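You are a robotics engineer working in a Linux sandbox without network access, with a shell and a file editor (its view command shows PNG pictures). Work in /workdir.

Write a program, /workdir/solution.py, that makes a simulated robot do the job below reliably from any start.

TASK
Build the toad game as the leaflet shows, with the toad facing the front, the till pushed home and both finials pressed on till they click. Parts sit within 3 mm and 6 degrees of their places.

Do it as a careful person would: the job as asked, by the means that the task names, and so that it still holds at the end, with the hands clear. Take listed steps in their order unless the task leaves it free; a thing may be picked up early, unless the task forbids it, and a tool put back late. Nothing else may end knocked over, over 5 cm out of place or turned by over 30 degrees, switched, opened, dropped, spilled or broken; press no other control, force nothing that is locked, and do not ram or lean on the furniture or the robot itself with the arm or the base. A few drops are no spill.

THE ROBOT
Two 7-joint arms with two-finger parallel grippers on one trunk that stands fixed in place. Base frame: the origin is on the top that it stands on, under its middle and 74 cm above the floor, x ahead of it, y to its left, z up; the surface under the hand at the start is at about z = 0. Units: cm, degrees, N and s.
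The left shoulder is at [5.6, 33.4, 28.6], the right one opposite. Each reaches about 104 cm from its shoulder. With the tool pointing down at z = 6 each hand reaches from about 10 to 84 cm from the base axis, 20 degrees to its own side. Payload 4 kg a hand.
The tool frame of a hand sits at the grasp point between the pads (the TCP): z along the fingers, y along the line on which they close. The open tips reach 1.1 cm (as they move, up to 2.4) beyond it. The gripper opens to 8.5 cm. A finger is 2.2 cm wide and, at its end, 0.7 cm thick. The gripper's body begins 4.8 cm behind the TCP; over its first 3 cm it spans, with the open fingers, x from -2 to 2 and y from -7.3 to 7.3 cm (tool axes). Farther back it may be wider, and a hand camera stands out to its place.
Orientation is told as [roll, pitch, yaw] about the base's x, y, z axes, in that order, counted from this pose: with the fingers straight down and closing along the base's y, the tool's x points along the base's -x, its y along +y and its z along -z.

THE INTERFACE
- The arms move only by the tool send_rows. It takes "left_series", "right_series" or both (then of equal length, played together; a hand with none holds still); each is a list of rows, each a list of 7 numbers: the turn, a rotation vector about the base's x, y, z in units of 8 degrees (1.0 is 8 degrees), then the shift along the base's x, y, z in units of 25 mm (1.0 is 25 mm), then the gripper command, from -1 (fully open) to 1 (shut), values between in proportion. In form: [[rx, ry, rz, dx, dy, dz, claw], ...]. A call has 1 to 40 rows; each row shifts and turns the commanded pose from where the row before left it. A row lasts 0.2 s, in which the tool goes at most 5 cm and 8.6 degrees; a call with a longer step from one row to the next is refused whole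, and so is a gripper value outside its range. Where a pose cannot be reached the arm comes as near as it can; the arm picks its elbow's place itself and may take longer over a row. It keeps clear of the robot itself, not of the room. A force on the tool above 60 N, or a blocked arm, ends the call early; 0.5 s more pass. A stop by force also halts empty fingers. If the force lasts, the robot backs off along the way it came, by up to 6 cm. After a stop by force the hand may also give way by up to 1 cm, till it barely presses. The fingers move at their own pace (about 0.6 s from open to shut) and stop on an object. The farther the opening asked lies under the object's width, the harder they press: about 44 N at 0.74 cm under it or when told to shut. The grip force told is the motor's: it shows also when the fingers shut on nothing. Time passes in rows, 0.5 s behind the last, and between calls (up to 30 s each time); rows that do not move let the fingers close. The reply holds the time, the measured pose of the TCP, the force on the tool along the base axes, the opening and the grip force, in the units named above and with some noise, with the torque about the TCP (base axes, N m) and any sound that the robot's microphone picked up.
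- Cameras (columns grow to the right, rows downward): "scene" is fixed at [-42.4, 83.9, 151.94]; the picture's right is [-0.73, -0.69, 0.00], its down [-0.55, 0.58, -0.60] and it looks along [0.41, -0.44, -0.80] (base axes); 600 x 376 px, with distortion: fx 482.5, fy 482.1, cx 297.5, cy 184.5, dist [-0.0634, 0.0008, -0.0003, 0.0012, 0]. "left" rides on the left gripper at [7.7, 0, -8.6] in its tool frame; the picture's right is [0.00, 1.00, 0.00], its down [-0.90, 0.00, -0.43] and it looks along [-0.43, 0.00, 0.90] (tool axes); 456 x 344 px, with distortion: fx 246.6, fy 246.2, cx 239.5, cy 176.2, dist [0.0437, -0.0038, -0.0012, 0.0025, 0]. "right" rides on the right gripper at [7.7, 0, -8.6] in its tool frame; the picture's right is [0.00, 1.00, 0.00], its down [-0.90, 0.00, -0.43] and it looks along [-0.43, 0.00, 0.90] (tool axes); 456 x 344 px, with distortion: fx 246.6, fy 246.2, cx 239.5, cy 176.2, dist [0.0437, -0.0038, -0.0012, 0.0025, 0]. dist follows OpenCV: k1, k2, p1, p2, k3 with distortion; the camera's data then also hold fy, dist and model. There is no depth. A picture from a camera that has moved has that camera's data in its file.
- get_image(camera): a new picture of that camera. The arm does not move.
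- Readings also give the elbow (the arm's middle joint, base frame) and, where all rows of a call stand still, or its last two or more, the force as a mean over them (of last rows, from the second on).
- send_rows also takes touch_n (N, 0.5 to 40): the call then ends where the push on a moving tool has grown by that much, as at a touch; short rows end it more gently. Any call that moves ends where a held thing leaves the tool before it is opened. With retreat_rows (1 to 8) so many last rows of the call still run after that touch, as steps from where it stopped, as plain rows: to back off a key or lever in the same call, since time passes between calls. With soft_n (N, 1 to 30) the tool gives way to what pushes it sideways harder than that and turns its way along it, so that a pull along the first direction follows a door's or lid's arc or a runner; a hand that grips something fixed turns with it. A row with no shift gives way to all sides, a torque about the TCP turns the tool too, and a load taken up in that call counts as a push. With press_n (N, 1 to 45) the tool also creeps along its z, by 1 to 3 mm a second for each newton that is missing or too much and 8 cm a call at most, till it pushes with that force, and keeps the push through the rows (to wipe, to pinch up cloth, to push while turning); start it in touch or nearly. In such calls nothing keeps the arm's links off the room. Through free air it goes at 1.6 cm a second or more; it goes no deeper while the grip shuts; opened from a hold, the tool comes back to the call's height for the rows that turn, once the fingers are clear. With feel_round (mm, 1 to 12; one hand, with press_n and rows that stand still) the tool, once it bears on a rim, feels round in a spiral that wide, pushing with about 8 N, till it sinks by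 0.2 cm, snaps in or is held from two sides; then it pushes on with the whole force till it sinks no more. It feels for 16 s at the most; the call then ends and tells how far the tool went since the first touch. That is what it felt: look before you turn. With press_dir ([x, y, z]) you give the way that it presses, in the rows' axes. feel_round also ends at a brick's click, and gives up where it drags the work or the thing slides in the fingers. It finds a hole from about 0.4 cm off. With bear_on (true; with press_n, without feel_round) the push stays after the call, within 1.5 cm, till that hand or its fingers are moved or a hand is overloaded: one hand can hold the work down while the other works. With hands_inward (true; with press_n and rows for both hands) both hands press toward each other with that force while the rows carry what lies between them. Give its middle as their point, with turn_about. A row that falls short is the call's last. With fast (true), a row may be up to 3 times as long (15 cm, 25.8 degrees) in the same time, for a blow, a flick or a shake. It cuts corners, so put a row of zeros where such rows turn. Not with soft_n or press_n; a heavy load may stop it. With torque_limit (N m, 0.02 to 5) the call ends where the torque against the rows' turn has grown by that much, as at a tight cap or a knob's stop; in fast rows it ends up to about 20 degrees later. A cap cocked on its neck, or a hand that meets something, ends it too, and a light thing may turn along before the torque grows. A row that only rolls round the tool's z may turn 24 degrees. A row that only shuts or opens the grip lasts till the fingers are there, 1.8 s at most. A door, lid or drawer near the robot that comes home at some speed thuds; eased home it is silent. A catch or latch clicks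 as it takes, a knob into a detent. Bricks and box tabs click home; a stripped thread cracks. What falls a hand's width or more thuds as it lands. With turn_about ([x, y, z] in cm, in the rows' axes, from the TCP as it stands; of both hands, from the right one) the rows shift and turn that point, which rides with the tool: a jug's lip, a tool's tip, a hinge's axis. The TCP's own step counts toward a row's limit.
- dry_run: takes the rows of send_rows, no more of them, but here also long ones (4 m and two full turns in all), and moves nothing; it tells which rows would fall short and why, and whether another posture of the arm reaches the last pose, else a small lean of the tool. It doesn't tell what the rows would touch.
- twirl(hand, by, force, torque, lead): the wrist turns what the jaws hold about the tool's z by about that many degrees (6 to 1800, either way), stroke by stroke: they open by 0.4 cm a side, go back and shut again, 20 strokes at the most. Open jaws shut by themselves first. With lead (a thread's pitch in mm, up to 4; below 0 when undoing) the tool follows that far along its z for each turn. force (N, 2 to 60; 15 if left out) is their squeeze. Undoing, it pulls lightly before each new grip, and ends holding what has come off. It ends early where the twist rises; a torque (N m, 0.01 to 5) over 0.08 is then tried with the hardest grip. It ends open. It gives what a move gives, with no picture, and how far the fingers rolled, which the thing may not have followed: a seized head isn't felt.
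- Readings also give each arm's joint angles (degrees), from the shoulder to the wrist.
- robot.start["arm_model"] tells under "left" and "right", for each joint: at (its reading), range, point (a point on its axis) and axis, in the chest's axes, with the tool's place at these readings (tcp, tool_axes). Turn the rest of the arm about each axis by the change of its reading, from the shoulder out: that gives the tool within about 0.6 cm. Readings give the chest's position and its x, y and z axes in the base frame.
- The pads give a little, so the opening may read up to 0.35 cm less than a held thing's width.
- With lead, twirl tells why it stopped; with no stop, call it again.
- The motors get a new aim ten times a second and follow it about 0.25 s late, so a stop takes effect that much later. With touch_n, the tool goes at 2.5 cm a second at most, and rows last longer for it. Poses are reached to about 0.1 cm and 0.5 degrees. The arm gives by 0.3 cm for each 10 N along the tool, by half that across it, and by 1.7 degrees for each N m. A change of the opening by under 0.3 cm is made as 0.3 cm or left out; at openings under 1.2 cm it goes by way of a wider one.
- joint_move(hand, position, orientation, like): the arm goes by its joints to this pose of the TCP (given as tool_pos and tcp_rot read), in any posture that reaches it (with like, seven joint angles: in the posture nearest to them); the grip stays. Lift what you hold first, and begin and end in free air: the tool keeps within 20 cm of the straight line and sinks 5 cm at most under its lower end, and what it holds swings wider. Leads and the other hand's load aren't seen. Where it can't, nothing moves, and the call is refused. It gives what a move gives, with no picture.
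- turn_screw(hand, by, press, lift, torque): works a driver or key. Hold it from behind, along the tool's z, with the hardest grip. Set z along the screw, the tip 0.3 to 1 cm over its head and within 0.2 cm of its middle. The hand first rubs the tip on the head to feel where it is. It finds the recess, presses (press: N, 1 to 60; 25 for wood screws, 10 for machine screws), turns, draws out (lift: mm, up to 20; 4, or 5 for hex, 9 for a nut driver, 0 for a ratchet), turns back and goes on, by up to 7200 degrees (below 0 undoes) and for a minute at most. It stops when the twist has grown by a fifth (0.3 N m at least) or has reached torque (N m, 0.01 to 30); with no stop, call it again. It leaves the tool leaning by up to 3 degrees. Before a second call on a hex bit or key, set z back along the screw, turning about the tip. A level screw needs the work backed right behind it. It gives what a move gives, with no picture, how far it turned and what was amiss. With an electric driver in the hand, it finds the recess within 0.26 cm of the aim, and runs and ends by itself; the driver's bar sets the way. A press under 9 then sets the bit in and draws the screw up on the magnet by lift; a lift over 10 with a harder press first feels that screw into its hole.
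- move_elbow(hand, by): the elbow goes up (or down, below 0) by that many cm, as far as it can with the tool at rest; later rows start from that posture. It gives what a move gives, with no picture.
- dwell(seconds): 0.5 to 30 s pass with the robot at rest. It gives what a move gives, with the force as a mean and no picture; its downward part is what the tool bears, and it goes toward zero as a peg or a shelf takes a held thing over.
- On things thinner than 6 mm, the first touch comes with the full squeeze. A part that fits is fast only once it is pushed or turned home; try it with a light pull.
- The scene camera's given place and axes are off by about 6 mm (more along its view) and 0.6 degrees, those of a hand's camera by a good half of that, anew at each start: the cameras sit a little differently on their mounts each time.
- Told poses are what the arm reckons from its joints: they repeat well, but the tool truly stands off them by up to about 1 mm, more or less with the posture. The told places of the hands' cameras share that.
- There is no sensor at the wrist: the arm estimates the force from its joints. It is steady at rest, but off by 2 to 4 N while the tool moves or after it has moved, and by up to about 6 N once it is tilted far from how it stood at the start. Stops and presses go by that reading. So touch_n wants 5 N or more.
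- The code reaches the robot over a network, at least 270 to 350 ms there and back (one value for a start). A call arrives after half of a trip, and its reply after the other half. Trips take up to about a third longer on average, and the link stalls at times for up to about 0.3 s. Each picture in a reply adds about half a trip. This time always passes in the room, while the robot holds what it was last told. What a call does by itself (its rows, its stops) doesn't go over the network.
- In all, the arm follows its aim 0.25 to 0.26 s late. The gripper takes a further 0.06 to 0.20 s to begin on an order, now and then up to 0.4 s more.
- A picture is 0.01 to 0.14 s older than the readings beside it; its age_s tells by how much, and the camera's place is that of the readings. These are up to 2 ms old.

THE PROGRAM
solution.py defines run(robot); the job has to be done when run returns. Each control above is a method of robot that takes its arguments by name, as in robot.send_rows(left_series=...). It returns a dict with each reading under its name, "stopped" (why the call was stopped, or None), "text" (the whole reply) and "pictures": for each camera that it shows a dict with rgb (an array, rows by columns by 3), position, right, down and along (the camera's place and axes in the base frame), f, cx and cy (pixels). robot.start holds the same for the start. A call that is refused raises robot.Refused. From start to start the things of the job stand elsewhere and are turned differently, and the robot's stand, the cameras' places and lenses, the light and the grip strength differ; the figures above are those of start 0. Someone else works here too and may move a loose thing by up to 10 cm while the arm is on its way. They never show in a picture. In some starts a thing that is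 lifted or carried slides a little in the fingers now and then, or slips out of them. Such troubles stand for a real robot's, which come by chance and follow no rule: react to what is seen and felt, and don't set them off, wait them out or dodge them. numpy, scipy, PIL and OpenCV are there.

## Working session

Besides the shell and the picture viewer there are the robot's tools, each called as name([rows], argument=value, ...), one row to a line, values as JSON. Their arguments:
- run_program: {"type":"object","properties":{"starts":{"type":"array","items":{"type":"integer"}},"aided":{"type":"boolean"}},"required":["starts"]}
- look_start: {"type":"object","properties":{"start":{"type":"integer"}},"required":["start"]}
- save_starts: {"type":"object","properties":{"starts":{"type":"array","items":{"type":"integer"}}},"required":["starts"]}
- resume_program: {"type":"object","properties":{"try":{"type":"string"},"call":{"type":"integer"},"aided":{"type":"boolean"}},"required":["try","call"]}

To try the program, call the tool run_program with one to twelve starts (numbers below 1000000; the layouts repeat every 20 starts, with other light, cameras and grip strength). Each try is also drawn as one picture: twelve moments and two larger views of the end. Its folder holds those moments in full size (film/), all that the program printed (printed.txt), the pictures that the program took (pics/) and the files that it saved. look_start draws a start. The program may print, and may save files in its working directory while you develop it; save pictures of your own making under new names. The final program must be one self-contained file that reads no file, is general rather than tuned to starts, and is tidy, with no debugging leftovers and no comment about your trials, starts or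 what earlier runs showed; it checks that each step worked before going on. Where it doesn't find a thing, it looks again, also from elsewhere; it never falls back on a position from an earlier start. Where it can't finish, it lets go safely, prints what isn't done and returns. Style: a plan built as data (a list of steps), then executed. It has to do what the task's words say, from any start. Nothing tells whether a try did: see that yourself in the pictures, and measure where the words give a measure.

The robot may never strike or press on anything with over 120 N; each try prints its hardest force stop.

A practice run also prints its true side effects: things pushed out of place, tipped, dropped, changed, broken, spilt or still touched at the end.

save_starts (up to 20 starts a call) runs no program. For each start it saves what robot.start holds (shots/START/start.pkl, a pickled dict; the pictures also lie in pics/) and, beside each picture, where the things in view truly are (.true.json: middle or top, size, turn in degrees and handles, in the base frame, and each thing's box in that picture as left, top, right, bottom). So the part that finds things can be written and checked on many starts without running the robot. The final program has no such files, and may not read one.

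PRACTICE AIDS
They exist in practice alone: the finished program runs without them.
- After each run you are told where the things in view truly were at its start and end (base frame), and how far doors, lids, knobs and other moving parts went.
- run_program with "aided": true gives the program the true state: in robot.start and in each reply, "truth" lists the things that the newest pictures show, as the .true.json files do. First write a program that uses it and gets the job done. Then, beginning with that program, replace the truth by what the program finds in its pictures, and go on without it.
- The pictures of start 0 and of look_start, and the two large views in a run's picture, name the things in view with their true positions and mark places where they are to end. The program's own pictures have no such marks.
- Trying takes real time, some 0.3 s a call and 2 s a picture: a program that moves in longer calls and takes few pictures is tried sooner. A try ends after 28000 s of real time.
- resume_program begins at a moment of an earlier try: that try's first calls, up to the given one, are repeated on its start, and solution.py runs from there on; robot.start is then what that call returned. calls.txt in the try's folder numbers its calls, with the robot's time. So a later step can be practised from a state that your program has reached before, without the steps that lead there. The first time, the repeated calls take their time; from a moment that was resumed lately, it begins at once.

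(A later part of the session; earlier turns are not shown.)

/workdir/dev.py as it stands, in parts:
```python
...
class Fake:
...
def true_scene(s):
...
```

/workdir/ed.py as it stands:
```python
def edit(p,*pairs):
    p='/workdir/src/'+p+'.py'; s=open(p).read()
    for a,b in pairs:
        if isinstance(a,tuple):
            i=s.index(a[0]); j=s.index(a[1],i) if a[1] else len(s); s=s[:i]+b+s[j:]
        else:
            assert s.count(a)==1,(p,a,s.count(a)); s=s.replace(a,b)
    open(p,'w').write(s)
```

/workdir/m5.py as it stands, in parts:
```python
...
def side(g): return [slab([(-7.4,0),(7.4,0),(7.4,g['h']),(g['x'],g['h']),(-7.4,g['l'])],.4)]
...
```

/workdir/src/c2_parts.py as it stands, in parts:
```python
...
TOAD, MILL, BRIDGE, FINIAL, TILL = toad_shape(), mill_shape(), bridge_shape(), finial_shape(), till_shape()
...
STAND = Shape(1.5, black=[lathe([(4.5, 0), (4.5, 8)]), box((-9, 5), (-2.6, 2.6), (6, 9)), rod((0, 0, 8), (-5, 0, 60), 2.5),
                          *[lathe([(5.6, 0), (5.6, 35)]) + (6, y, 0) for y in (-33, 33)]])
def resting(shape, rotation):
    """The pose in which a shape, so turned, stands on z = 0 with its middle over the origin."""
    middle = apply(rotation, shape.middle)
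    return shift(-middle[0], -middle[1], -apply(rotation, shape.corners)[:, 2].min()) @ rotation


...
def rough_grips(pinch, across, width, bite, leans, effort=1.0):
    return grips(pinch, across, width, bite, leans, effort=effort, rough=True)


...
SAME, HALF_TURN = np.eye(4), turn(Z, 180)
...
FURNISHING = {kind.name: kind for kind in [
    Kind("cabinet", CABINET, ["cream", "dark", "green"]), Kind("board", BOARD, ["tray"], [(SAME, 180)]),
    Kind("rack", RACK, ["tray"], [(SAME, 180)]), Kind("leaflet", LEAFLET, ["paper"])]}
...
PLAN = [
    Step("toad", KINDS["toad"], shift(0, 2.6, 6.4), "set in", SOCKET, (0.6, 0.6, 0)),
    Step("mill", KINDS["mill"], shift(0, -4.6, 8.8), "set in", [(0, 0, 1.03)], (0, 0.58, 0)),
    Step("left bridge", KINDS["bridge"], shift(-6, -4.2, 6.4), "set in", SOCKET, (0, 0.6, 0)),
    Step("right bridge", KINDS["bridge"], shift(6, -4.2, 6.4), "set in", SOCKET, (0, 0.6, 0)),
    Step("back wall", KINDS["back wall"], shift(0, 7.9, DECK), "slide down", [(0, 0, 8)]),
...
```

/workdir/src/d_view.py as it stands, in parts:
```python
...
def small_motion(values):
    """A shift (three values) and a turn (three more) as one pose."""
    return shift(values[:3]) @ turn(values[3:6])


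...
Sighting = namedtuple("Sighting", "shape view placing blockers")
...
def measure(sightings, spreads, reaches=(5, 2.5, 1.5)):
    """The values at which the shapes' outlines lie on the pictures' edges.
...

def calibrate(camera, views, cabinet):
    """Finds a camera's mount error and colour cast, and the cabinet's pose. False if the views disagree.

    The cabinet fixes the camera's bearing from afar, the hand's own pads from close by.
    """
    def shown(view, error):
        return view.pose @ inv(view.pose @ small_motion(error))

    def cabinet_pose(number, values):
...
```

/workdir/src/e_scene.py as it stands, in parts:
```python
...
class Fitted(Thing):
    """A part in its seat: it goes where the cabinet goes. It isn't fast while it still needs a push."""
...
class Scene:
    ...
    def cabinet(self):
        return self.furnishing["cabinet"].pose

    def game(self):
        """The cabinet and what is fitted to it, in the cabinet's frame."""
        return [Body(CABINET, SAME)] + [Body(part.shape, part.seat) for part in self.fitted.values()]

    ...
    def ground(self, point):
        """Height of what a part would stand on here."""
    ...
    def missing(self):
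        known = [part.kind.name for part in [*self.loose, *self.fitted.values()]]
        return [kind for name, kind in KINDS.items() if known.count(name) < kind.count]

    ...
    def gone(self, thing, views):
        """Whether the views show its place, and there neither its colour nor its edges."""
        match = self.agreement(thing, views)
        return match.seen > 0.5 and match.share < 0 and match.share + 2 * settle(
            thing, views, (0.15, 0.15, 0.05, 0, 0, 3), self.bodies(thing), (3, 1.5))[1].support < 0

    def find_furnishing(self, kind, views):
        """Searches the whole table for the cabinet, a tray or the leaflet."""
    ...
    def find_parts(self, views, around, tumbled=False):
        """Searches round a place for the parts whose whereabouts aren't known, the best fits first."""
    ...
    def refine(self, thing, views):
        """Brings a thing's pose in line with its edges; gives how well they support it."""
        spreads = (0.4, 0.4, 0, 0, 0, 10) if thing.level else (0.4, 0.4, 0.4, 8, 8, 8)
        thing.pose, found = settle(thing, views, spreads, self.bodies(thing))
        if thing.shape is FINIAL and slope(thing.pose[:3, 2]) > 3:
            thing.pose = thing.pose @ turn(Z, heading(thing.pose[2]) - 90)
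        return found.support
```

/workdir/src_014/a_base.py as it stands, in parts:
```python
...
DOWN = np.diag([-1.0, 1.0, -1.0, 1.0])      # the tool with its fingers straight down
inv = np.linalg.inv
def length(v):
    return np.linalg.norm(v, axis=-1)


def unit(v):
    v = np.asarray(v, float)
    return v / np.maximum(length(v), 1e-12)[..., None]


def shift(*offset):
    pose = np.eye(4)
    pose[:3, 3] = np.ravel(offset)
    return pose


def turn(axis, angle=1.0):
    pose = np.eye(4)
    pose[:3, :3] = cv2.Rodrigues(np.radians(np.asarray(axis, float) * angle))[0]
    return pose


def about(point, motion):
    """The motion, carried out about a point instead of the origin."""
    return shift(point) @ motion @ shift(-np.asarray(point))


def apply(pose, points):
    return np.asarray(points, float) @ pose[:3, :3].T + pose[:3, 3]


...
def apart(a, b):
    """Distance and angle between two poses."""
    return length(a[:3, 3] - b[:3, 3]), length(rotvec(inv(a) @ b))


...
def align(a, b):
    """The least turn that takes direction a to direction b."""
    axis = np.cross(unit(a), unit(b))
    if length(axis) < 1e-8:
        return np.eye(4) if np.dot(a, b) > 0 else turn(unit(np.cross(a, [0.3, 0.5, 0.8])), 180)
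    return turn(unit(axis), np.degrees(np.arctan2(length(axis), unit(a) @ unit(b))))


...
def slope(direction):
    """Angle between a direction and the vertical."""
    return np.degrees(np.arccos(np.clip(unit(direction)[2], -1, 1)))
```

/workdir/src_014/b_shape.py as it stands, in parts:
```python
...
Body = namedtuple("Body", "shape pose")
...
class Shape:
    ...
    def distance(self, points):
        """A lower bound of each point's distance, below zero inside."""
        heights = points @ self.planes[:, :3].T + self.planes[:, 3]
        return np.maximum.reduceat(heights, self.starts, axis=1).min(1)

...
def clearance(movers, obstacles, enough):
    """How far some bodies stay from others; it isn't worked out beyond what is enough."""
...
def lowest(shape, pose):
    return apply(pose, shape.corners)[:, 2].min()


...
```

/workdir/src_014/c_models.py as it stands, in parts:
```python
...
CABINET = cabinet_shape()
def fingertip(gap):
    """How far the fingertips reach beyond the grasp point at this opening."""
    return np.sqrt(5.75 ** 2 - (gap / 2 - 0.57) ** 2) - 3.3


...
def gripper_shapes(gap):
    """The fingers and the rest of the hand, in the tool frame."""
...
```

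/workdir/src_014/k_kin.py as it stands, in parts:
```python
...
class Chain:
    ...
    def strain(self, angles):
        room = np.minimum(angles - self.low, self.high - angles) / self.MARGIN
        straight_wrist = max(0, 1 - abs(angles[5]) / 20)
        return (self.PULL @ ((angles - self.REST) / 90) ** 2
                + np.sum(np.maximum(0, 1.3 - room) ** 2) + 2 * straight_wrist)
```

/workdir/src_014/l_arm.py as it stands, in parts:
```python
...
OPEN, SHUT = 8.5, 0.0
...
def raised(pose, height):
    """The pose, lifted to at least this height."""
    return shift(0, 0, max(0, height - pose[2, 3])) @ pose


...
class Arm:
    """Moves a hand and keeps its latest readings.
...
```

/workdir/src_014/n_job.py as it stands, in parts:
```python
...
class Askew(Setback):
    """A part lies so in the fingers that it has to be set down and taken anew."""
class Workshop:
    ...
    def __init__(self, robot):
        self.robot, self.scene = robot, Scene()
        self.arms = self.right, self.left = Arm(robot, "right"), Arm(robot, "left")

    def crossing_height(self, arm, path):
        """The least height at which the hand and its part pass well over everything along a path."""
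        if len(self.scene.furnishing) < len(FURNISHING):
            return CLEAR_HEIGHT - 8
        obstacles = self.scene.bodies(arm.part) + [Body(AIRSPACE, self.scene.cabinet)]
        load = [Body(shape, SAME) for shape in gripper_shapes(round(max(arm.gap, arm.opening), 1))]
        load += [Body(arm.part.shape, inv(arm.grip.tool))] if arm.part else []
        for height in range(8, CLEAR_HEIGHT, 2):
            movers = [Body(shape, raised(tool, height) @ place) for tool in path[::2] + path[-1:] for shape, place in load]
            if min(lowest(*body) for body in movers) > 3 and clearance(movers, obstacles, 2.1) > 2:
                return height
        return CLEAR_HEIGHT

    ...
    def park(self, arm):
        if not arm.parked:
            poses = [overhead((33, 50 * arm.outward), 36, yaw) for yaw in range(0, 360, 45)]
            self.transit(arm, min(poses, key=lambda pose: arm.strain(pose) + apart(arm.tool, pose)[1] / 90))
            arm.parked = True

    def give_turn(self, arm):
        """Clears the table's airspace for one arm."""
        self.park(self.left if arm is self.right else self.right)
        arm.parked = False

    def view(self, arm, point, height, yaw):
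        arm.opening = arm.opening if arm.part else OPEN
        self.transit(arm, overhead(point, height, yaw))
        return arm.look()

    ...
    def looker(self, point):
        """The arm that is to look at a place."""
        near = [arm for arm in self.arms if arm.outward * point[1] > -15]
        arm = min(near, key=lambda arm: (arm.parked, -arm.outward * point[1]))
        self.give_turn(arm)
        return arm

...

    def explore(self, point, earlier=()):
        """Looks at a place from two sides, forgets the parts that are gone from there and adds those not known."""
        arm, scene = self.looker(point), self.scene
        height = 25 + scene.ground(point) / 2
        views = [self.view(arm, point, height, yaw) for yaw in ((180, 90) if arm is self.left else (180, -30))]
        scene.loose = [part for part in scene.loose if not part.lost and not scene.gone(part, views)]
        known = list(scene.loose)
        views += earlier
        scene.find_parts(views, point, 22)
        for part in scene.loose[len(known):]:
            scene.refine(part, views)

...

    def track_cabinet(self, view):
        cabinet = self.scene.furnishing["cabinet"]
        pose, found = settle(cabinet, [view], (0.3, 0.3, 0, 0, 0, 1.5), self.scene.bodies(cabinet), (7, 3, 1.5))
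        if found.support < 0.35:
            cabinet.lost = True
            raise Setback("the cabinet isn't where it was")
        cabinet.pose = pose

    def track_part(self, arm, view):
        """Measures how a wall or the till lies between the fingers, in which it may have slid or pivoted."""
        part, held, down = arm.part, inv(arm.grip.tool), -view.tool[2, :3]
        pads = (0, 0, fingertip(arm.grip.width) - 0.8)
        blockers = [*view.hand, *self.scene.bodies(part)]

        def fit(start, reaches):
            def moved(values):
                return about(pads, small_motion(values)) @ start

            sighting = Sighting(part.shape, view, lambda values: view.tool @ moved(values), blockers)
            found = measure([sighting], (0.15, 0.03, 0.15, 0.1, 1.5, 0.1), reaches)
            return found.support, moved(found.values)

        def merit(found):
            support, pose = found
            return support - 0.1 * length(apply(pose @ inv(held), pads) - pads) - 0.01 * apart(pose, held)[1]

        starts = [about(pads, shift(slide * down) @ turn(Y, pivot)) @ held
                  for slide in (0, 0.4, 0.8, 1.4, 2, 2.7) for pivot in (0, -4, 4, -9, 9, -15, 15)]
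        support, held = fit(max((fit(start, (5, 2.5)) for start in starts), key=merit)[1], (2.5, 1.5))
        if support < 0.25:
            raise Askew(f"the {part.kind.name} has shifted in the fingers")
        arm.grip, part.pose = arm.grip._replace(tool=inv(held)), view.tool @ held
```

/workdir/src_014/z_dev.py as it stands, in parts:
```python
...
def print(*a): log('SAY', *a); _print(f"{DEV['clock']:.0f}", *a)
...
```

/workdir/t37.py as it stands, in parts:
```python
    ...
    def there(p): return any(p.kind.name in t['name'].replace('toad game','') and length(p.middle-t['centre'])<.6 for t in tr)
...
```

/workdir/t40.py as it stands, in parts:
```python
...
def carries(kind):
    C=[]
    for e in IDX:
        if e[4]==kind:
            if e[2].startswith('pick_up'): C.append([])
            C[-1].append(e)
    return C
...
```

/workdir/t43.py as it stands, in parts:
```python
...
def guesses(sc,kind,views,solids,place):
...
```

```bash
cd /workdir && cat > src/m_plan.py <<'E'
# ---------------------------------------------------------------------------
# Choosing grips and ways
# ---------------------------------------------------------------------------

# A way to take or leave a part: its pose and the fingers' opening there. It is
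# left on the "table", in its "seat" or in the other "hand", which takes it by `grip`.
Hold = namedtuple("Hold", "cost pose opening place grip", defaults=["table", None])
Carry = namedtuple("Carry", "cost arm part grip source")
LIFTS = (0.4, 1.5, 3, 6, 10)
OVER_GAME = 24      # a height at which the hand is over the game
CLEAR_HEIGHT = 34   # and one at which it is over everything with any part
STEEPEST = 56       # the most that the hand leans near the table
AJAR = 0.8          # how far from home the till is let go
GAP = 0.35          # between a part and the cabinet when they are lined up
MOST_STRAIN = 12


def cheapest(options):
    return min(filter(None, options), key=lambda option: option.cost, default=None)


def hands(tools, gap):
    return [Body(shape, tool) for tool in tools for shape in gripper_shapes(round(gap, 1))]


def room(tools, gap, obstacles, enough=0.6):
    """How far the hand stays from the table and the obstacles at these poses; its body needs more."""
    least = enough
    for shape, margin in zip(gripper_shapes(round(gap, 1)), (0, 0.35)):
        bodies = [Body(shape, tool) for tool in tools]
        least = min(least, clearance(bodies, obstacles, enough + margin) - margin,
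                    min(lowest(*body) for body in bodies) - margin)
    return least


def way_out(tool):
    """The steepest direction in which the open fingers leave a part without pushing it."""
    return unit(Z - tool[2, 1] * tool[:3, 1])


class Planner:
    """Finds how a part gets to its seat: straight, or set down or handed over on the way.

    It remembers what it has worked out, so it serves for one state of the scene only.
    """

    def __init__(self, scene, arms, part, step, cabinet):
        self.arms, self.part, self.step, self.cabinet, self.misses = arms, part, step, cabinet, scene.misses
        self.around = scene.bodies(part, scene.furnishing["cabinet"], *scene.fitted.values()) + [Body(STAND, SAME)]
        self.obstacles = self.around + [Body(shape, cabinet @ place) for shape, place in scene.game()]
        self.known = {}

    def remembered(self, work, *arguments):
        key = (work.__name__, *(item.round(2).tobytes() if isinstance(item, np.ndarray) else item for item in arguments))
        if key not in self.known:
            self.known[key] = work(*arguments)
        return self.known[key]

    def hold(self, arm, pose, grip):
        """How the hand takes or leaves the part at this pose, from above; None if it can't."""
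        tool = pose @ grip.tool
        lean = slope(-tool[:3, 2])
        if lean > STEEPEST or room([tool], grip.width, self.obstacles) < 0.06:
            return None
        way = [shift(lift * way_out(tool)) @ tool for lift in LIFTS]
        for play in 0.8, 0.5, 0.3, 0.15:
            opening = min(grip.width + 2 * play, OPEN)
            free = room(way, opening, self.obstacles + [Body(self.part.shape, pose)])
            if free > min(0.5 * play, 0.25) and room([tool], opening, self.obstacles) > 0.04:
                cost = max(arm.strain(tool), arm.strain(raised(tool, OVER_GAME))) + (lean / 40) ** 2 + 0.3 / free
                missed = sum(np.all(np.less(apart(tool, miss), (1, 20))) for miss in self.misses)
                return Hold(cost + 2 * abs(tool[2, 1]) + 2 * missed, pose, opening) if cost < MOST_STRAIN else None
        return None

    def seating(self, arm, grip):
        """The best way to bring the part, so held, into its seat."""
        def option(seat):
            if self.part.shape is not TILL:
                hold = self.hold(arm, self.cabinet @ seat, grip)
                return hold and hold._replace(place="seat")
            way = [self.cabinet @ shift(np.add(self.step.gates[0], (0, y, 0))) @ seat for y in (-GAP, 1, 3, 6 - AJAR)]
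            first, last = self.hold(arm, way[0], grip), self.hold(arm, way[-1], grip)
            free = clearance([Body(TILL, pose) for pose in way], self.around, 1)
            if first and last and free > 0.2:
                return Hold(max(first.cost, last.cost) + 0.3 / free, self.cabinet @ seat, last.opening, "seat")
            return None

        return None if grip.rough else cheapest(option(self.step.seat @ twin) for twin in self.part.kind.twins)

    def can_seat(self):
        return any(self.onward(arm, grip, 1) for arm in self.arms for grip in self.part.kind.grips)

    def spots(self, arm):
        """Free places on an arm's side of the table, the roomy and near ones first."""
        places = np.array(list(itertools.product(range(15, 56, 4), arm.outward * np.arange(-12, 61, 4), [0.0])))
        free = np.min([shape.distance(apply(inv(pose), places + 0.4 * Z)) for shape, pose in self.obstacles], 0)
        feet = np.vstack([apply(pose, shape.corners)[:, :2] for shape, pose in self.obstacles])
        sides = ConvexHull(feet).equations      # the table reaches at least as far as the things on it
        free = np.minimum(free, 4 - np.max(places[:, :2] @ sides[:, :2].T + sides[:, 2], axis=1))
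        free -= min(self.part.shape.radius, 6)
        merit = np.minimum(free, 6) - 0.12 * length(places - self.part.middle) - 0.2 * np.abs(places[:, 0] - 39)
        chosen = []
        for index in np.argsort(-merit):
            if free[index] > 0 and all(length(places[index] - place) > 9 for place in chosen):
                chosen.append(places[index])
        return chosen[:4]

    def layings(self, arm, grip, rotation):
        """Ways to set the part down so turned, each with the pose in which it then comes to rest."""
        kind, rest = self.part.kind, resting(self.part.shape, rotation)
        back = -(rest @ grip.tool)[:3, 2]
        rock = np.clip(slope(back) - 42, 0, kind.steady if slope(rest[:3, 2]) < 1 else 0)
        rocked = shift(0, 0, 0.1) @ resting(kind.shape, turn(unit(np.cross(back, Z)), rock) @ rotation)
        for spot in self.remembered(self.spots, arm) if slope(back) - rock < STEEPEST else []:
            places = [shift(spot) @ turn(Z, angle) for angle in range(0, 360, 45)]
            options = [(self.hold(arm, place @ rocked, grip), place @ rest) for place in places
                       if clearance([Body(kind.shape, place @ rest)], self.obstacles, 1.1) > 1]
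            yield from sorted((option for option in options if option[0]), key=lambda option: option[0].cost)

    def staging(self, arm, grip, carries):
        """Where to set down the part, so held, to get it to its seat in so many more carries."""
        for rotation, _ in self.part.kind.rests:
            for hold, landing in itertools.islice(self.layings(arm, grip, rotation), 10):
                if self.remembered(self.carry, landing, carries):
                    return hold
        return None

    def riddance(self, arm, grip):
        """Where to set down the part at all: as it can lie, or else as it hangs from the hand."""
        hanging = DOWN @ inv(grip.tool) @ shift(grip.tool[:3, 3])
        for rotation in [rest[0] for rest in self.part.kind.rests] + [hanging]:
            for hold, _ in self.layings(arm, grip, rotation):
                return hold
        return None

    def handover(self, giver, grip):
        """Where to hold out the part so that the other hand takes it by a grip that serves for the seat."""
        taker, opening, options = giver.other, 4.0, []
        giving = hands([grip.tool @ shift(0, 0, -back) for back in (0, 4, 8)], min(grip.width + 1.6, OPEN))
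        for wanted, twin in itertools.product(self.part.kind.grips, self.part.kind.twins):
            tool = twin @ wanted.tool
            taking = hands([tool @ shift(0, 0, -back) for back in (0, 4, 8)], opening)
            if not options and self.onward(taker, wanted, 1) and clearance(taking, giving, 2.1) > 2:
                spread = align(tool[:3, 2] - grip.tool[:3, 2], giver.outward * Y)
                for y, roll in itertools.product((-20, 0, 20), range(0, 360, 45)):
                    pose = shift(38, y, 26) @ turn(Y, roll) @ spread @ shift(-self.part.shape.middle)
                    bodies = [Body(shape, pose @ place) for shape, place in [*giving, *taking, (self.part.shape, SAME)]]
                    if min(lowest(*body) for body in bodies) > 5 and clearance(bodies, self.obstacles, 3.1) > 3:
                        cost = giver.strain(pose @ grip.tool) + taker.strain(pose @ tool) + pose[2, :3] @ tool[:3, 2]
                        options += [Hold(cost + 4, pose @ twin, opening, "hand", wanted)] * bool(cost < MOST_STRAIN)
        return cheapest(options)

    def onward(self, arm, grip, carries):
        """Where the part, so held, is to go next to be in its seat after so many carries."""
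        key = arm, grip.tool.round(2).tobytes(), grip.rough, carries
        if key not in self.known:
            self.known[key] = self.seating(arm, grip) if carries == 1 else self.staging(arm, grip, carries - 1)
            if carries == 2 and self.part.shape.radius > 8 and not self.known[key]:
                self.known[key] = self.handover(arm, grip)
        return self.known[key]

    def carry(self, pose, carries):
        """The first of so many carries that take the part from this pose to its seat, or None."""
        takings, best = [], None
        for arm, grip in itertools.product(self.arms, self.part.kind.grips):
            if arm.outward * pose[1, 3] > -15 and (carries > 1 or self.onward(arm, grip, 1)):
                hold = cheapest(self.hold(arm, pose @ twin, grip) for twin in self.part.kind.twins)
                takings += [Carry(hold.cost + grip.effort + arm.parked, arm, self.part, grip, hold)] if hold else []
        for taking in sorted(takings, key=lambda taking: taking.cost):
            if (not best or carries == 1) and (target := self.onward(taking.arm, taking.grip, carries)):
                best = cheapest([best, taking._replace(cost=taking.cost + target.cost)])
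        return best
E
python - <<'E'
from ed import edit
edit('e_scene',("self.furnishing, self.loose, self.fitted = {}, [], {}","self.furnishing, self.loose, self.fitted = {}, [], {}\n        self.misses = []    # the tool's poses at which a grip has failed"))
edit('l_arm',("return abs(self.gap - grip.width + 0.05) < 0.22","return abs(self.gap - grip.width + 0.05) < (0.45 if grip.rough else 0.22)"),
 ("self.opening, self.part, self.grip, self.parked = OPEN, None, None, False","self.opening, self.parked = OPEN, False\n        self.part = self.grip = self.other = None"))
E
cat > t5.py <<'E'
from dev import *
from multiprocessing import Pool
def arms_of(s):
    r=Fake(s); arms=[Arm(r,'right'),Arm(r,'left')]; arms[1].parked=True; arms[0].other,arms[1].other=arms[::-1]; return arms
def chain(sc,arms,step,out,quiet=False):
    for k in range(5):
        Ps=[Planner(sc,arms,p,step,sc.cabinet) for p in sc.loose if p.kind is step.kind]
        if not Ps[0].can_seat():
            for d in np.arange(1,4.6,.5):
                P=Planner(sc,arms,Ps[0].part,step,sc.cabinet@shift(0,d,0))
                if clearance([Body(CABINET,P.cabinet)],P.around,1)>.3 and P.can_seat(): break
            else: out.append('NOROOM'); return
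            sc.furnishing['cabinet'].pose=P.cabinet; out.append(f'SHIFT {d}'); continue
        for n in 1,2,3:
            if c:=cheapest(P.carry(P.part.pose,n) for P in Ps): break
        if not c: out.append(f'{step.name}:NONE'); return
        P=[P for P in Ps if P.part is c.part][0]
        h=P.onward(c.arm,c.grip,n); lean=lambda h:slope(-(h.pose@c.grip.tool)[:3,2]); seated=h.place=='seat'
        gi=[i for i,g in enumerate(step.kind.grips) if g is c.grip][0]
        if not quiet or c.cost>3.2 or not seated: out.append(f"{step.name.split()[-1][:3]}:{c.arm.side[0]}g{gi}w{c.grip.width} {c.cost:.1f}"+(f'/{lean(c.source):.0f}>{lean(h):.0f}' if lean(c.source)+lean(h)>1 else '')+(f' o{c.source.opening-c.grip.width:.1f}' if c.source.opening-c.grip.width<1.5 else '')+('' if seated else f' {h.place}@{h.pose[:3,3].round()}'))
        for a in arms: a.parked=a is not c.arm
        if seated or h.place=='hand': sc.loose.remove(c.part); sc.fitted[step.name]=Fitted(step.kind,step.seat,sc.furnishing['cabinet']); return True
        m=apply(h.pose,step.kind.shape.middle)
        R=min((r[0] for r in step.kind.rests),key=lambda r:-r[2,:3]@h.pose[2,:3])
        c.part.pose=shift(*m[:2],0)@resting(step.kind.shape,align(h.pose[:3,:3]@R[2,:3],Z)@h.pose)
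def one(s):
    sc=true_scene(s); arms=arms_of(s); out=[]; t0=time.time()
    for step in PLAN: chain(sc,arms,step,out,True)
    return f"{s} {time.time()-t0:.0f}s "+' | '.join(out)
if __name__=='__main__':
    for o in Pool(2).imap(one,eval(sys.argv[1])): print(o,flush=True)
E
OMP_NUM_THREADS=1 timeout 560 python t5.py "range(20)"
```

```text
0 10s 
1 8s 
2 10s fin:rg5w2.4 4.2/36>45 table@[ 39. -32.   1.] | til:rg1w1.6 4.1/8>8
3 8s fin:rg5w2.4 5.4/36>45 table@[ 39. -36.   1.]
4 6s til:rg1w1.6 3.6/8>8
5 7s til:rg1w1.6 4.4/8>8
6 8s bri:rg6w1.4 3.6 o0.6 | SHIFT 3.0 | til:rg1w1.6 3.5/8>8
7 8s fin:rg4w2.4 5.1/36>45 o1.0 table@[ 39. -40.   1.] | til:rg1w1.6 3.3/8>8
8 6s til:rg1w1.6 3.5/8>8
9 14s fin:rg5w2.4 5.1/29>45 table@[ 39. -40.   1.] | fin:rg10w2.4 4.4/1>1 o1.0 table@[ 38. -39.   1.] | fin:rg5w2.4 4.1/36>45 table@[ 39. -40.   1.] | til:rg5w3.7 2.3/15>15 table@[ 38. -39.   0.]
10 7s til:rg5w3.7 2.3/15>15 table@[ 42. -43.   0.]
11 6s til:rg1w1.6 3.2/8>8
12 14s fin:rg4w2.4 5.7/36>45 table@[ 39. -45.   1.] | fin:rg9w2.4 6.9/28>53 table@[39. -7.  1.] | SHIFT 3.0 | til:rg5w3.7 2.3/15>15 table@[42.  1.  0.]
13 5s 
14 5s til:rg5w3.7 2.3/15>15 table@[ 29. -28.   0.]
15 7s fin:rg14w3.25 4.5/1>11 table@[ 38. -39.   1.] | fin:rg5w2.4 4.1/36>45 table@[ 39. -40.   1.] | til:rg5w3.7 2.4/15>15 table@[ 38. -39.   0.]
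16 7s til:rg5w3.7 2.3/15>15 table@[ 38. -39.   0.]
17 5s til:rg5w3.7 2.3/15>15 table@[ 38. -47.   0.]
18 8s fin:rg1w2.4 3.5 o0.6
19 9s fin:rg4w2.4 5.1/36>45 table@[ 43. -49.   1.] | fin:rg4w2.4 4.8/36>45 table@[ 39. -17.   1.] | til:rg5w3.7 2.8/15>15 table@[ 39. -14.   0.]
```

```bash
cd /workdir && cat > t50.py <<'E'
from t5 import *
def prep(s,upto):
    sc=true_scene(s)
    for st in PLAN[:upto]:
        p=[p for p in sc.loose if p.kind is st.kind][0]; sc.loose.remove(p); sc.fitted[st.name]=Fitted(st.kind,st.seat,sc.furnishing['cabinet'])
    return sc
def one(e):
    s,a=e; sc=prep(s,8); arms=arms_of(s); out=[]; t0=time.time()
    p=[p for p in sc.loose if p.kind.name=='finial'][0]; B=sc.furnishing['board']
    T=B.pose@shift(0,8,.8)@turn(Z,a)@resting(FINIAL,turn(X,101))
    d=11-apply(inv(B.pose)@T,FINIAL.corners)[:,1].max()-GAPP
    p.pose=shift(d*B.pose[:3,1])@T
    ok=chain(sc,arms,PLAN[8],out)
    return f"{s} {a} {time.time()-t0:.0f}s "+' | '.join(out)
GAPP=0.02
if __name__=='__main__':
    for o in Pool(2).imap(one,[(7,a) for a in range(0,195,15)]): print(o,flush=True)
E
OMP_NUM_THREADS=1 timeout 560 python t50.py
```

```text
7 0 2s fin:rg9w2.4 7.0/28>53 table@[ 39. -41.   1.] | fin:rg0w2.4 1.0
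7 15 1s right finial:NONE
7 30 1s right finial:NONE
7 45 0s right finial:NONE
7 60 1s right finial:NONE
7 75 0s right finial:NONE
7 90 5s fin:rg14w3.25 7.0/11>11 o0.3 table@[ 38. -39.   1.] | fin:rg4w2.4 4.1/36>45 table@[ 39. -40.   1.] | fin:rg0w2.4 1.0
7 105 0s right finial:NONE
7 120 0s right finial:NONE
7 135 7s fin:rg12w2.4 6.6/39>39 o0.6 table@[ 39. -42.   1.] | fin:rg5w2.4 4.2/36>45 table@[ 39. -40.   1.] | fin:rg0w2.4 1.0
7 150 2s fin:rg4w2.4 4.8/36>45 o0.6 table@[ 39. -40.   1.] | fin:rg0w2.4 1.0
7 165 2s fin:rg4w2.4 4.3/36>45 table@[ 39. -40.   1.] | fin:rg0w2.4 1.0
7 180 2s fin:rg4w2.4 4.1/36>45 table@[ 39. -40.   1.] | fin:rg0w2.4 1.0
```

```bash
cd /workdir && python - <<'E'
from ed import edit
edit('c2_parts',(" + rough_grips((0, 0, 1.63), Z, 3.25, 0.3, [180], 3)),"," + rough_grips((0, 0, 1.63), Z, 3.25, 0.3, [180], 3)\n         + rough_grips((0, 1, 0.55), Z, 1.1, 0.2, [180], 3)),"))
E
OMP_NUM_THREADS=1 timeout 560 python t50.py
cat > t51.py <<'E'
from t50 import *
def one(e):
    s,i,r,k=e; sc=prep(s,i); arms=arms_of(s); out=[]; t0=time.time(); step=PLAN[i]; kind=step.kind; rng=np.random.default_rng(k*100+i*10+r)
    ps=[p for p in sc.loose if p.kind is kind]; p=ps[0]
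    for q in ps[1:]: sc.loose.remove(q)
    for _ in range(500):
        at=np.array([rng.uniform(22,48),rng.uniform(-5,50)*(1 if 'wall' in kind.name else -.8)+(0 if 'wall' in kind.name else 8),0]); at[2]=sc.ground(at)
        p.pose=shift(at)@turn(Z,rng.uniform(0,360))@resting(kind.shape,kind.rests[r][0])
        if clearance([Body(kind.shape,shift(0,0,.1)@p.pose)],sc.bodies(p),1)>.05: break
    ok=chain(sc,arms,step,out)
    return f"{s} {kind.name} r{r} @{at.round()} {time.time()-t0:.0f}s "+' | '.join(out)
if __name__=='__main__':
    for o in Pool(2).imap(one,[((3*k+i)%20,i,r,k) for i in eval(sys.argv[1]) for r in range(len(PLAN[i].kind.rests)) for k in range(int(sys.argv[2]))]): print(o,flush=True)
E
OMP_NUM_THREADS=1 timeout 500 python t51.py "(0,1,3,4,6,8,9)" 3
```

```text
7 0 3s fin:rg9w2.4 7.0/28>53 table@[ 39. -41.   1.] | fin:rg0w2.4 1.0
7 15 5s fin:rg17w1.1 5.9/11>11 table@[ 38. -39.   1.] | fin:rg4w2.4 4.1/36>45 table@[ 39. -40.   1.] | fin:rg0w2.4 1.0
7 30 5s fin:rg17w1.1 6.1/11>11 table@[ 38. -39.   1.] | fin:rg4w2.4 4.1/36>45 table@[ 39. -40.   1.] | fin:rg0w2.4 1.0
7 45 4s fin:rg17w1.1 6.0/11>11 table@[ 38. -39.   1.] | fin:rg4w2.4 4.1/36>45 table@[ 39. -40.   1.] | fin:rg0w2.4 1.0
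7 60 5s fin:rg17w1.1 5.7/11>11 table@[ 38. -39.   1.] | fin:rg4w2.4 4.1/36>45 table@[ 39. -40.   1.] | fin:rg0w2.4 1.0
7 75 3s fin:rg17w1.1 5.6/11>11 table@[ 38. -39.   1.] | fin:rg4w2.4 4.1/36>45 table@[ 39. -40.   1.] | fin:rg0w2.4 1.0
7 90 4s fin:rg16w1.1 5.6/11>11 table@[ 38. -39.   1.] | fin:rg4w2.4 4.1/36>45 table@[ 39. -40.   1.] | fin:rg0w2.4 1.0
7 105 5s fin:rg16w1.1 5.6/11>11 table@[ 38. -39.   1.] | fin:rg4w2.4 4.1/36>45 table@[ 39. -40.   1.] | fin:rg0w2.4 1.0
7 120 5s fin:rg16w1.1 5.6/11>11 table@[ 38. -39.   1.] | fin:rg4w2.4 4.1/36>45 table@[ 39. -40.   1.] | fin:rg0w2.4 1.0
7 135 6s fin:rg16w1.1 5.6/11>11 table@[ 38. -39.   1.] | fin:rg4w2.4 4.1/36>45 table@[ 39. -40.   1.] | fin:rg0w2.4 1.0
7 150 2s fin:rg4w2.4 4.8/36>45 o0.6 table@[ 39. -40.   1.] | fin:rg0w2.4 1.0
7 165 2s fin:rg4w2.4 4.3/36>45 table@[ 39. -40.   1.] | fin:rg0w2.4 1.0
7 180 2s fin:rg4w2.4 4.1/36>45 table@[ 39. -40.   1.] | fin:rg0w2.4 1.0
0 toad r0 @[39.  0.  0.] 1s toa:rg5w3.6 1.8/15>15 table@[ 39. -32.   0.] | toa:rg1w3.6 1.5
3 toad r0 @[ 23. -31.   0.] 1s toa:rg24w3.6 3.2/30>30 table@[ 39. -40.   0.] | toa:rg0w3.6 1.5
6 toad r0 @[ 39. -17.   1.] 0s toa:rg1w3.6 1.5 o1.0
0 toad r1 @[ 35. -30.   0.] 8s toa:rg34w3.6 2.1/4>4 table@[ 41. -34.   2.] | toa:rg30w3.6 4.4/26>50 table@[ 39. -32.   0.] | toa:rg1w3.6 1.5
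3 toad r1 @[34. 11.  7.] 7s toa:lg30w3.6 5.1/26>50 table@[15. 12.  0.] | toa:rg0w3.6 3.0
6 toad r1 @[ 48. -12.   0.] 5s toa:rg31w3.6 4.4/26>50 table@[39. -8.  0.] | toa:rg1w3.6 1.3
0 toad r2 @[27. 10.  7.] 3s toa:rg21w3.6 4.2/20>50 table@[ 39. -32.   0.] | toa:rg1w3.6 1.5
3 toad r2 @[28.  7.  7.] 2s toa:rg21w3.6 4.1/20>50 table@[ 39. -36.   0.] | toa:rg0w3.6 1.5
6 toad r2 @[31. -8.  0.] 2s toa:rg20w3.6 4.2/20>50 table@[38. -8.  0.] | toa:rg1w3.6 1.3
0 toad r3 @[24.  2.  0.] 0s toa:rg54w3.6 6.4/45>42 table@[ 39. -32.   0.] | toa:rg1w3.6 1.5
3 toad r3 @[30.  2.  7.] 3s toa:lg55w3.6 6.9/45>42 o0.6 table@[15.  8.  0.] | toa:lg1w3.6 1.5
6 toad r3 @[42. -3.  0.] 8s toa:lg58w3.6 7.8/45>45 o0.3 table@[55. 11.  2.] | toa:lg54w3.6 6.0/45>42 table@[55.  8.  0.] | toa:lg0w3.6 1.0
0 toad r4 @[ 36. -28.   0.] 1s toa:rg49w3.6 5.1/45>42 table@[ 39. -32.   0.] | toa:rg1w3.6 1.6
3 toad r4 @[43.  9.  7.] 5s toa:rg50w3.6 2.4 table@[ 39. -33.   2.] | toa:rg48w3.6 5.1/45>42 table@[ 39. -40.   0.] | toa:rg0w3.6 1.5
6 toad r4 @[42. -7.  0.] 1s toa:rg49w3.6 6.3/45>42 table@[39. -8.  0.] | toa:rg0w3.6 1.5
1 mill r0 @[ 26. -11.   1.] 2s mil:rg1w5.4 1.3
4 mill r0 @[35.  1.  7.] 2s mil:rg8w2.2 3.5
7 mill r0 @[ 41. -18.   1.] 1s mil:rg8w2.2 3.4
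3 bridge r0 @[ 37. -22.   1.] 1s bri:rg1w1.4 1.2
6 bridge r0 @[ 22. -10.   0.] 1s bri:rg0w1.4 1.7
9 bridge r0 @[41. -3.  7.] 1s bri:rg1w1.4 1.0
3 bridge r1 @[45.  9.  7.] 4s bri:rg16w4.2 5.8/45>45 o0.6 table@[ 39. -36.   0.] | bri:rg1w1.4 1.2
6 bridge r1 @[ 39. -14.   1.] 3s bri:rg18w4.2 5.2/38>52 table@[39. -8.  0.] | bri:rg0w1.4 1.6
9 bridge r1 @[ 33. -12.   1.] 1s right bridge:NONE
4 back wall r0 @[25. 49.  0.] 0s wal:lg0w0.8 2.7
7 back wall r0 @[47.  1.  0.] 2s wal:rg16w0.8 7.2/45>45 table@[ 39. -40.   0.] | wal:rg0w0.8 1.4
10 back wall r0 @[32. 46.  0.] 0s wal:lg0w0.8 2.8
4 back wall r1 @[47. 46.  0.] 1s wal:lg20w7.92 6.5/0>135 o0.6 hand@[38.  3. 23.]
7 back wall r1 @[41. 50.  0.] 0s wal:lg20w7.92 6.5/0>135 o0.6 hand@[38.  3. 23.]
10 back wall r1 @[27. 39.  0.] 1s wal:lg20w7.92 6.8/0>135 o0.6 hand@[38.  3. 23.]
6 side wall r0 @[30. -4.  0.] 0s right side wall:NONE
9 side wall r0 @[28. 49.  0.] 0s wal:lg0w0.8 2.2
12 side wall r0 @[46. 33.  0.] 0s wal:lg0w0.8 2.6
6 side wall r1 @[48. 47.  0.] 1s wal:lg21w3.68 5.9/0>45 hand@[38.  3. 23.]
9 side wall r1 @[36. 48.  0.] 1s wal:lg21w3.68 5.9/0>45 hand@[38.  3. 23.]
12 side wall r1 @[31. 26.  0.] 2s wal:lg24w7.6 3.5 o0.9 table@[40.  3.  0.] | wal:lg20w3.68 5.0/0>45 hand@[38.  3. 23.]
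6 side wall r2 @[26. 48.  0.] 1s wal:lg19w3.68 7.2/0>45 hand@[38.  3. 23.]
9 side wall r2 @[26. 49.  0.] 3s wal:lg23w7.6 3.4 o0.9 table@[55. 12.  0.] | wal:lg19w3.68 5.1/0>45 hand@[38.  3. 23.]
12 side wall r2 @[44. 27.  0.] 1s wal:lg19w3.68 6.2/0>45 hand@[38.  3. 23.]
8 finial r0 @[ 37. -14.   1.] 2s fin:rg0w2.4 1.0
11 finial r0 @[ 37. -17.   1.] 1s fin:rg0w2.4 1.6
14 finial r0 @[ 42. -25.   0.] 1s fin:rg1w2.4 1.0
8 finial r1 @[38. -8.  0.] 12s fin:rg13w2.4 8.8/39>39 table@[47. -2.  1.] | fin:rg4w2.4 6.1/36>45 table@[51. 11.  1.] | fin:rg0w2.4 1.5
11 finial r1 @[ 42. -14.   0.] 12s fin:rg12w2.4 7.2/39>39 table@[ 39. -42.   1.] | fin:rg9w2.4 6.6/28>53 table@[ 39. -44.   1.] | fin:rg0w2.4 1.4
14 finial r1 @[ 34. -28.   0.] 2s fin:rg5w2.4 4.1/36>45 table@[ 35. -40.   1.] | fin:rg1w2.4 1.2
9 till r0 @[ 32. -18.   1.] 0s til:rg0w1.6 1.4
12 till r0 @[38.  7.  0.] 2s SHIFT 3.0 | til:rg5w3.7 2.6/15>15 table@[42.  1.  0.] | til:rg1w1.6 2.4/8>8
15 till r0 @[ 39. -27.   1.] 0s til:rg0w1.6 1.4
9 till r1 @[ 29. -28.   1.] 4s til:rg15w1.6 6.1/45>45 table@[ 40. -41.   0.] | til:rg0w1.6 1.4
12 till r1 @[ 30. -22.   1.] 6s SHIFT 3.0 | til:rg16w1.6 7.9/45>45 table@[43. -2.  0.] | til:rg1w1.6 2.3/8>8
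15 till r1 @[ 31. -14.   1.] 5s til:rg15w1.6 6.6/45>45 table@[ 40. -39.   0.] | til:rg0w1.6 1.5
9 till r2 @[ 26. -32.   1.] 16s till:NONE
12 till r2 @[ 24. -30.   1.] 12s SHIFT 3.0 | til:rg20w1.6 6.7/52>45 table@[43. -2.  6.] | til:lg15w1.6 7.1/45>45 table@[44.  1.  0.] | til:lg1w1.6 2.3/8>8
15 till r2 @[ 41. -19.   1.] 11s till:NONE
```

```bash
cd /workdir && python - <<'E'
from ed import edit
edit('m_plan',(("    def staging(self","    def riddance"),'''    def staging(self, arm, grip, carries):
        """Where to set down the part, so held, to get it to its seat in so many more carries."""
        best = None
        for rotation, _ in self.part.kind.rests:
            for hold, landing in itertools.islice(self.layings(arm, grip, rotation), 10):
                if carry := self.remembered(self.carry, landing, carries):
                    best = cheapest([best, hold._replace(cost=hold.cost + carry.cost / 2)])
                    if carry.cost < 3 * carries:
                        break
            if best:
                break
        return best

'''),
("""                        options += [Hold(cost + 4, pose @ twin, opening, "hand", wanted)] * bool(cost < MOST_STRAIN)
        return cheapest(options)""","""                        options.append(Hold(cost + 4, pose @ twin, opening, "hand", wanted))
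        return cheapest(option for option in options if option.cost < MOST_STRAIN)"""))
edit('n_job',
("""        self.arms = self.right, self.left = Arm(robot, "right"), Arm(robot, "left")
""","""        self.arms = self.right, self.left = Arm(robot, "right"), Arm(robot, "left")
        self.right.other, self.left.other = self.left, self.right
"""),
("""        load = [Body(shape, SAME) for shape in gripper_shapes(round(max(arm.gap, arm.opening), 1))]
""","""        load = hands([SAME], max(arm.gap, arm.opening))
"""),
("self.park(self.left if arm is self.right else self.right)","self.park(arm.other)"),
(("    def explore(self","    def track_cabinet"),'''    def explore(self, point, earlier=(), thorough=False):
        """Looks at a place from several sides, forgets the parts that are gone from there and adds those not known."""
        arm, scene, views = self.looker(point), self.scene, []
        yaws = (180, 90, -90, 0) if arm is self.left else (180, -30, -90, 90)
        for yaw in yaws[:4 if thorough else 2]:
            with suppress(Setback):
                views.append(self.view(arm, point, 25 + scene.ground(point) / 2, yaw))
        if not views:
            return
        for name in FURNISHING.keys() - scene.furnishing.keys():
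            scene.find_furnishing(FURNISHING[name], views)
        scene.loose = [part for part in scene.loose if not part.lost and not scene.gone(part, views)]
        known = len(scene.loose)
        views += earlier
        scene.find_parts(views, point, thorough)
        for part in scene.loose[known:]:
            scene.refine(part, views)

    def search(self):
        """Looks for the parts that aren't where they were: there first, then all over the table."""
        places = [part.middle for part in self.scene.loose if part.lost]
        self.scene.loose = [part for part in self.scene.loose if not part.lost]
        start = places[0] if places else np.zeros(3)
        grid = [np.array((x, y, 0.0)) for x in (24, 44) for y in range(-44, 45, 22)]
        for point in places + sorted(grid, key=lambda point: length(point - start)):
            if self.scene.missing():
                self.explore(point, thorough=bool(places))

'''),
("if found.support < 0.35:\n            cabinet.lost","if found.support < 0.28:\n            cabinet.lost"),
(("    def track_part(self",None),'''    def track_part(self, arm, view):
        """Measures how a wall or the till lies between the fingers, in which it may have slid or pivoted."""
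        part, pads = arm.part, np.array((0, 0, fingertip(arm.grip.width) - 0.8))
        follow = follow_till if part.shape is TILL else follow_wall
        held, support = follow(part.shape, view, inv(arm.grip.tool), pads, [*view.hand, *self.scene.bodies(part)])
        if support < 0.3:
            raise Askew(f"the {part.kind.name} has shifted in the fingers")
        arm.grip, part.pose = arm.grip._replace(tool=inv(held)), view.tool @ held
'''))
edit('d_view',("def calibrate(camera",'''def follow_till(shape, view, held, pads, blockers):
    """The same for the till, whose edges show well enough to be traced from a number of guesses."""
    def fit(start, reaches):
        def moved(values):
            return about(pads, small_motion(values)) @ start

        sighting = Sighting(shape, view, lambda values: view.tool @ moved(values), blockers)
        found = measure([sighting], (0.15, 0.03, 0.15, 0.1, 1.5, 0.1), reaches)
        return moved(found.values), found.support

    def merit(found):
        pose, support = found
        return support - 0.1 * length(apply(pose @ inv(held), pads) - pads) - 0.01 * apart(pose, held)[1]

    starts = [about(pads, shift(-slide * view.tool[2, :3]) @ turn(Y, pivot)) @ held
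              for slide in (0, 0.4, 0.8, 1.4) for pivot in (0, -4, 4, -9, 9, -15, 15)]
    return fit(max((fit(start, (5, 2.5)) for start in starts), key=merit)[0], (2.5, 1.5))


def calibrate(camera'''))
E
grep -h "held till" runs/014_start*/log.txt | cut -c1-200 | head -40
```

```text
601#328    held till moved [0.05 -0.04 0.10] [0.0 0.7 -0.2] sup 0.63 true-est [-0.04 -0.04 -0.13] tilt 0/0.5 yaw -86.0/-86.2 (1.2s)
608#331    held till moved [0.01 -0.01 -0.03] [0.0 -0.2 -0.1] sup 0.83 true-est [-0.03 0.04 -0.09] tilt 1/0.4 yaw 4.0/4.2 (1.2s)
612#333    held till moved [0.01 0.01 0.01] [0.0 -0.2 -0.0] sup 0.72 true-est [0.04 0.04 -0.05] tilt 1/0.4 yaw 4.0/4.1 (1.3s)
623#339    held till moved [0.01 -0.02 -0.02] [-0.0 0.1 0.1] sup 0.83 true-est [0.00 0.04 -0.12] tilt 0/0.1 yaw 5.0/4.4 (1.2s)
758#409    held till moved [0.10 -0.01 0.09] [0.0 0.6 -0.1] sup 0.62 true-est [-0.08 -0.08 -0.14] tilt 0/0.6 yaw -91.0/-91.5 (1.2s)
766#412    held till moved [0.05 0.05 0.11] [0.0 -2.1 0.0] sup 0.63 true-est [-0.12 -0.01 -0.11] tilt 2/2.1 yaw -174.0/-174.0 (1.4s)
770#414    held till moved [0.00 -0.00 0.00] [0.1 0.1 -0.0] sup 0.63 true-est [-0.16 -0.06 -0.03] tilt 1/0.5 yaw -174.0/-174.0 (1.4s)
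780#420    held till moved [-0.02 -0.01 0.01] [0.0 1.3 0.0] sup 0.62 true-est [-0.10 -0.01 -0.05] tilt 1/1.6 yaw -174.0/-174.2 (1.3s)
875#422    held till moved [0.06 0.01 0.19] [0.0 1.6 -0.1] sup 0.46 true-est [-0.15 -0.08 -0.16] tilt 0/1.7 yaw -90.0/-89.9 (1.2s)
926#446    held till moved [0.03 -0.05 0.10] [-0.1 -0.6 -0.2] sup 0.76 true-est [-0.02 -0.07 -0.19] tilt 0/0.9 yaw 0.0/-0.3 (1.1s)
932#449    held till moved [-0.02 -0.01 0.02] [-0.1 1.2 -0.1] sup 0.70 true-est [0.01 -0.05 -0.19] tilt 1/1.1 yaw 5.0/4.5 (1.2s)
936#451    held till moved [0.01 0.00 -0.02] [-0.1 -0.2 0.1] sup 0.60 true-est [0.01 -0.09 -0.15] tilt 1/0.5 yaw 5.0/4.5 (1.2s)
946#457    held till moved [0.00 -0.01 -0.00] [-0.0 0.2 -0.1] sup 0.70 true-est [0.06 -0.03 -0.15] tilt 0/0.1 yaw 5.0/4.9 (1.2s)
1003#480    held till moved [0.00 0.00 0.00] [-0.0 0.0 -0.0] sup 0.17 true-est [-1.84 0.03 4.03] tilt 75/0.0 yaw 4.0/4.8 (0.8s)
687#361    held till moved [0.09 0.00 0.13] [0.0 1.9 -0.0] sup 0.51 true-est [-0.18 -0.01 -0.09] tilt 0/2.0 yaw -88.0/-88.4 (1.1s)
732#381    held till moved [0.02 -0.04 0.09] [0.1 0.8 -0.3] sup 0.76 true-est [-0.11 0.09 -0.11] tilt 0/0.8 yaw -180.0/180.0 (1.1s)
742#384    held till moved [0.01 0.03 -0.02] [0.1 -0.8 -0.1] sup 0.64 true-est [-0.07 0.10 -0.07] tilt 1/0.9 yaw -165.0/-165.0 (1.4s)
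745#386    held till moved [-0.03 0.01 0.03] [0.1 0.4 -0.1] sup 0.69 true-est [-0.03 0.08 -0.12] tilt 0/0.1 yaw -165.0/-164.9 (1.4s)
756#392    held till moved [-0.05 -0.04 0.08] [0.0 -0.6 -0.0] sup 0.62 true-est [-0.01 0.03 -0.19] tilt 1/0.9 yaw -165.0/-165.1 (1.4s)
623#345    held till moved [-0.00 -0.02 0.08] [-0.0 0.2 0.1] sup 0.48 true-est [-0.12 -0.01 -0.10] tilt 0/0.1 yaw -57.0/-57.3 (1.2s)
666#365    held till moved [0.07 0.02 0.09] [0.0 0.6 0.1] sup 0.78 true-est [-0.04 0.04 -0.09] tilt 0/0.4 yaw -135.0/-135.2 (1.1s)
674#368    held till moved [0.00 0.02 0.01] [0.0 -0.2 -0.1] sup 0.78 true-est [-0.02 -0.03 -0.08] tilt 0/0.3 yaw 180.0/179.8 (1.3s)
677#370    held till moved [-0.02 -0.01 0.02] [0.0 0.3 0.0] sup 0.80 true-est [-0.01 0.04 -0.10] tilt 0/0.0 yaw 180.0/179.8 (1.3s)
688#376    held till moved [0.01 0.00 -0.01] [0.0 1.2 0.0] sup 0.78 true-est [-0.01 0.03 -0.11] tilt 1/1.0 yaw 180.0/179.6 (1.3s)
```

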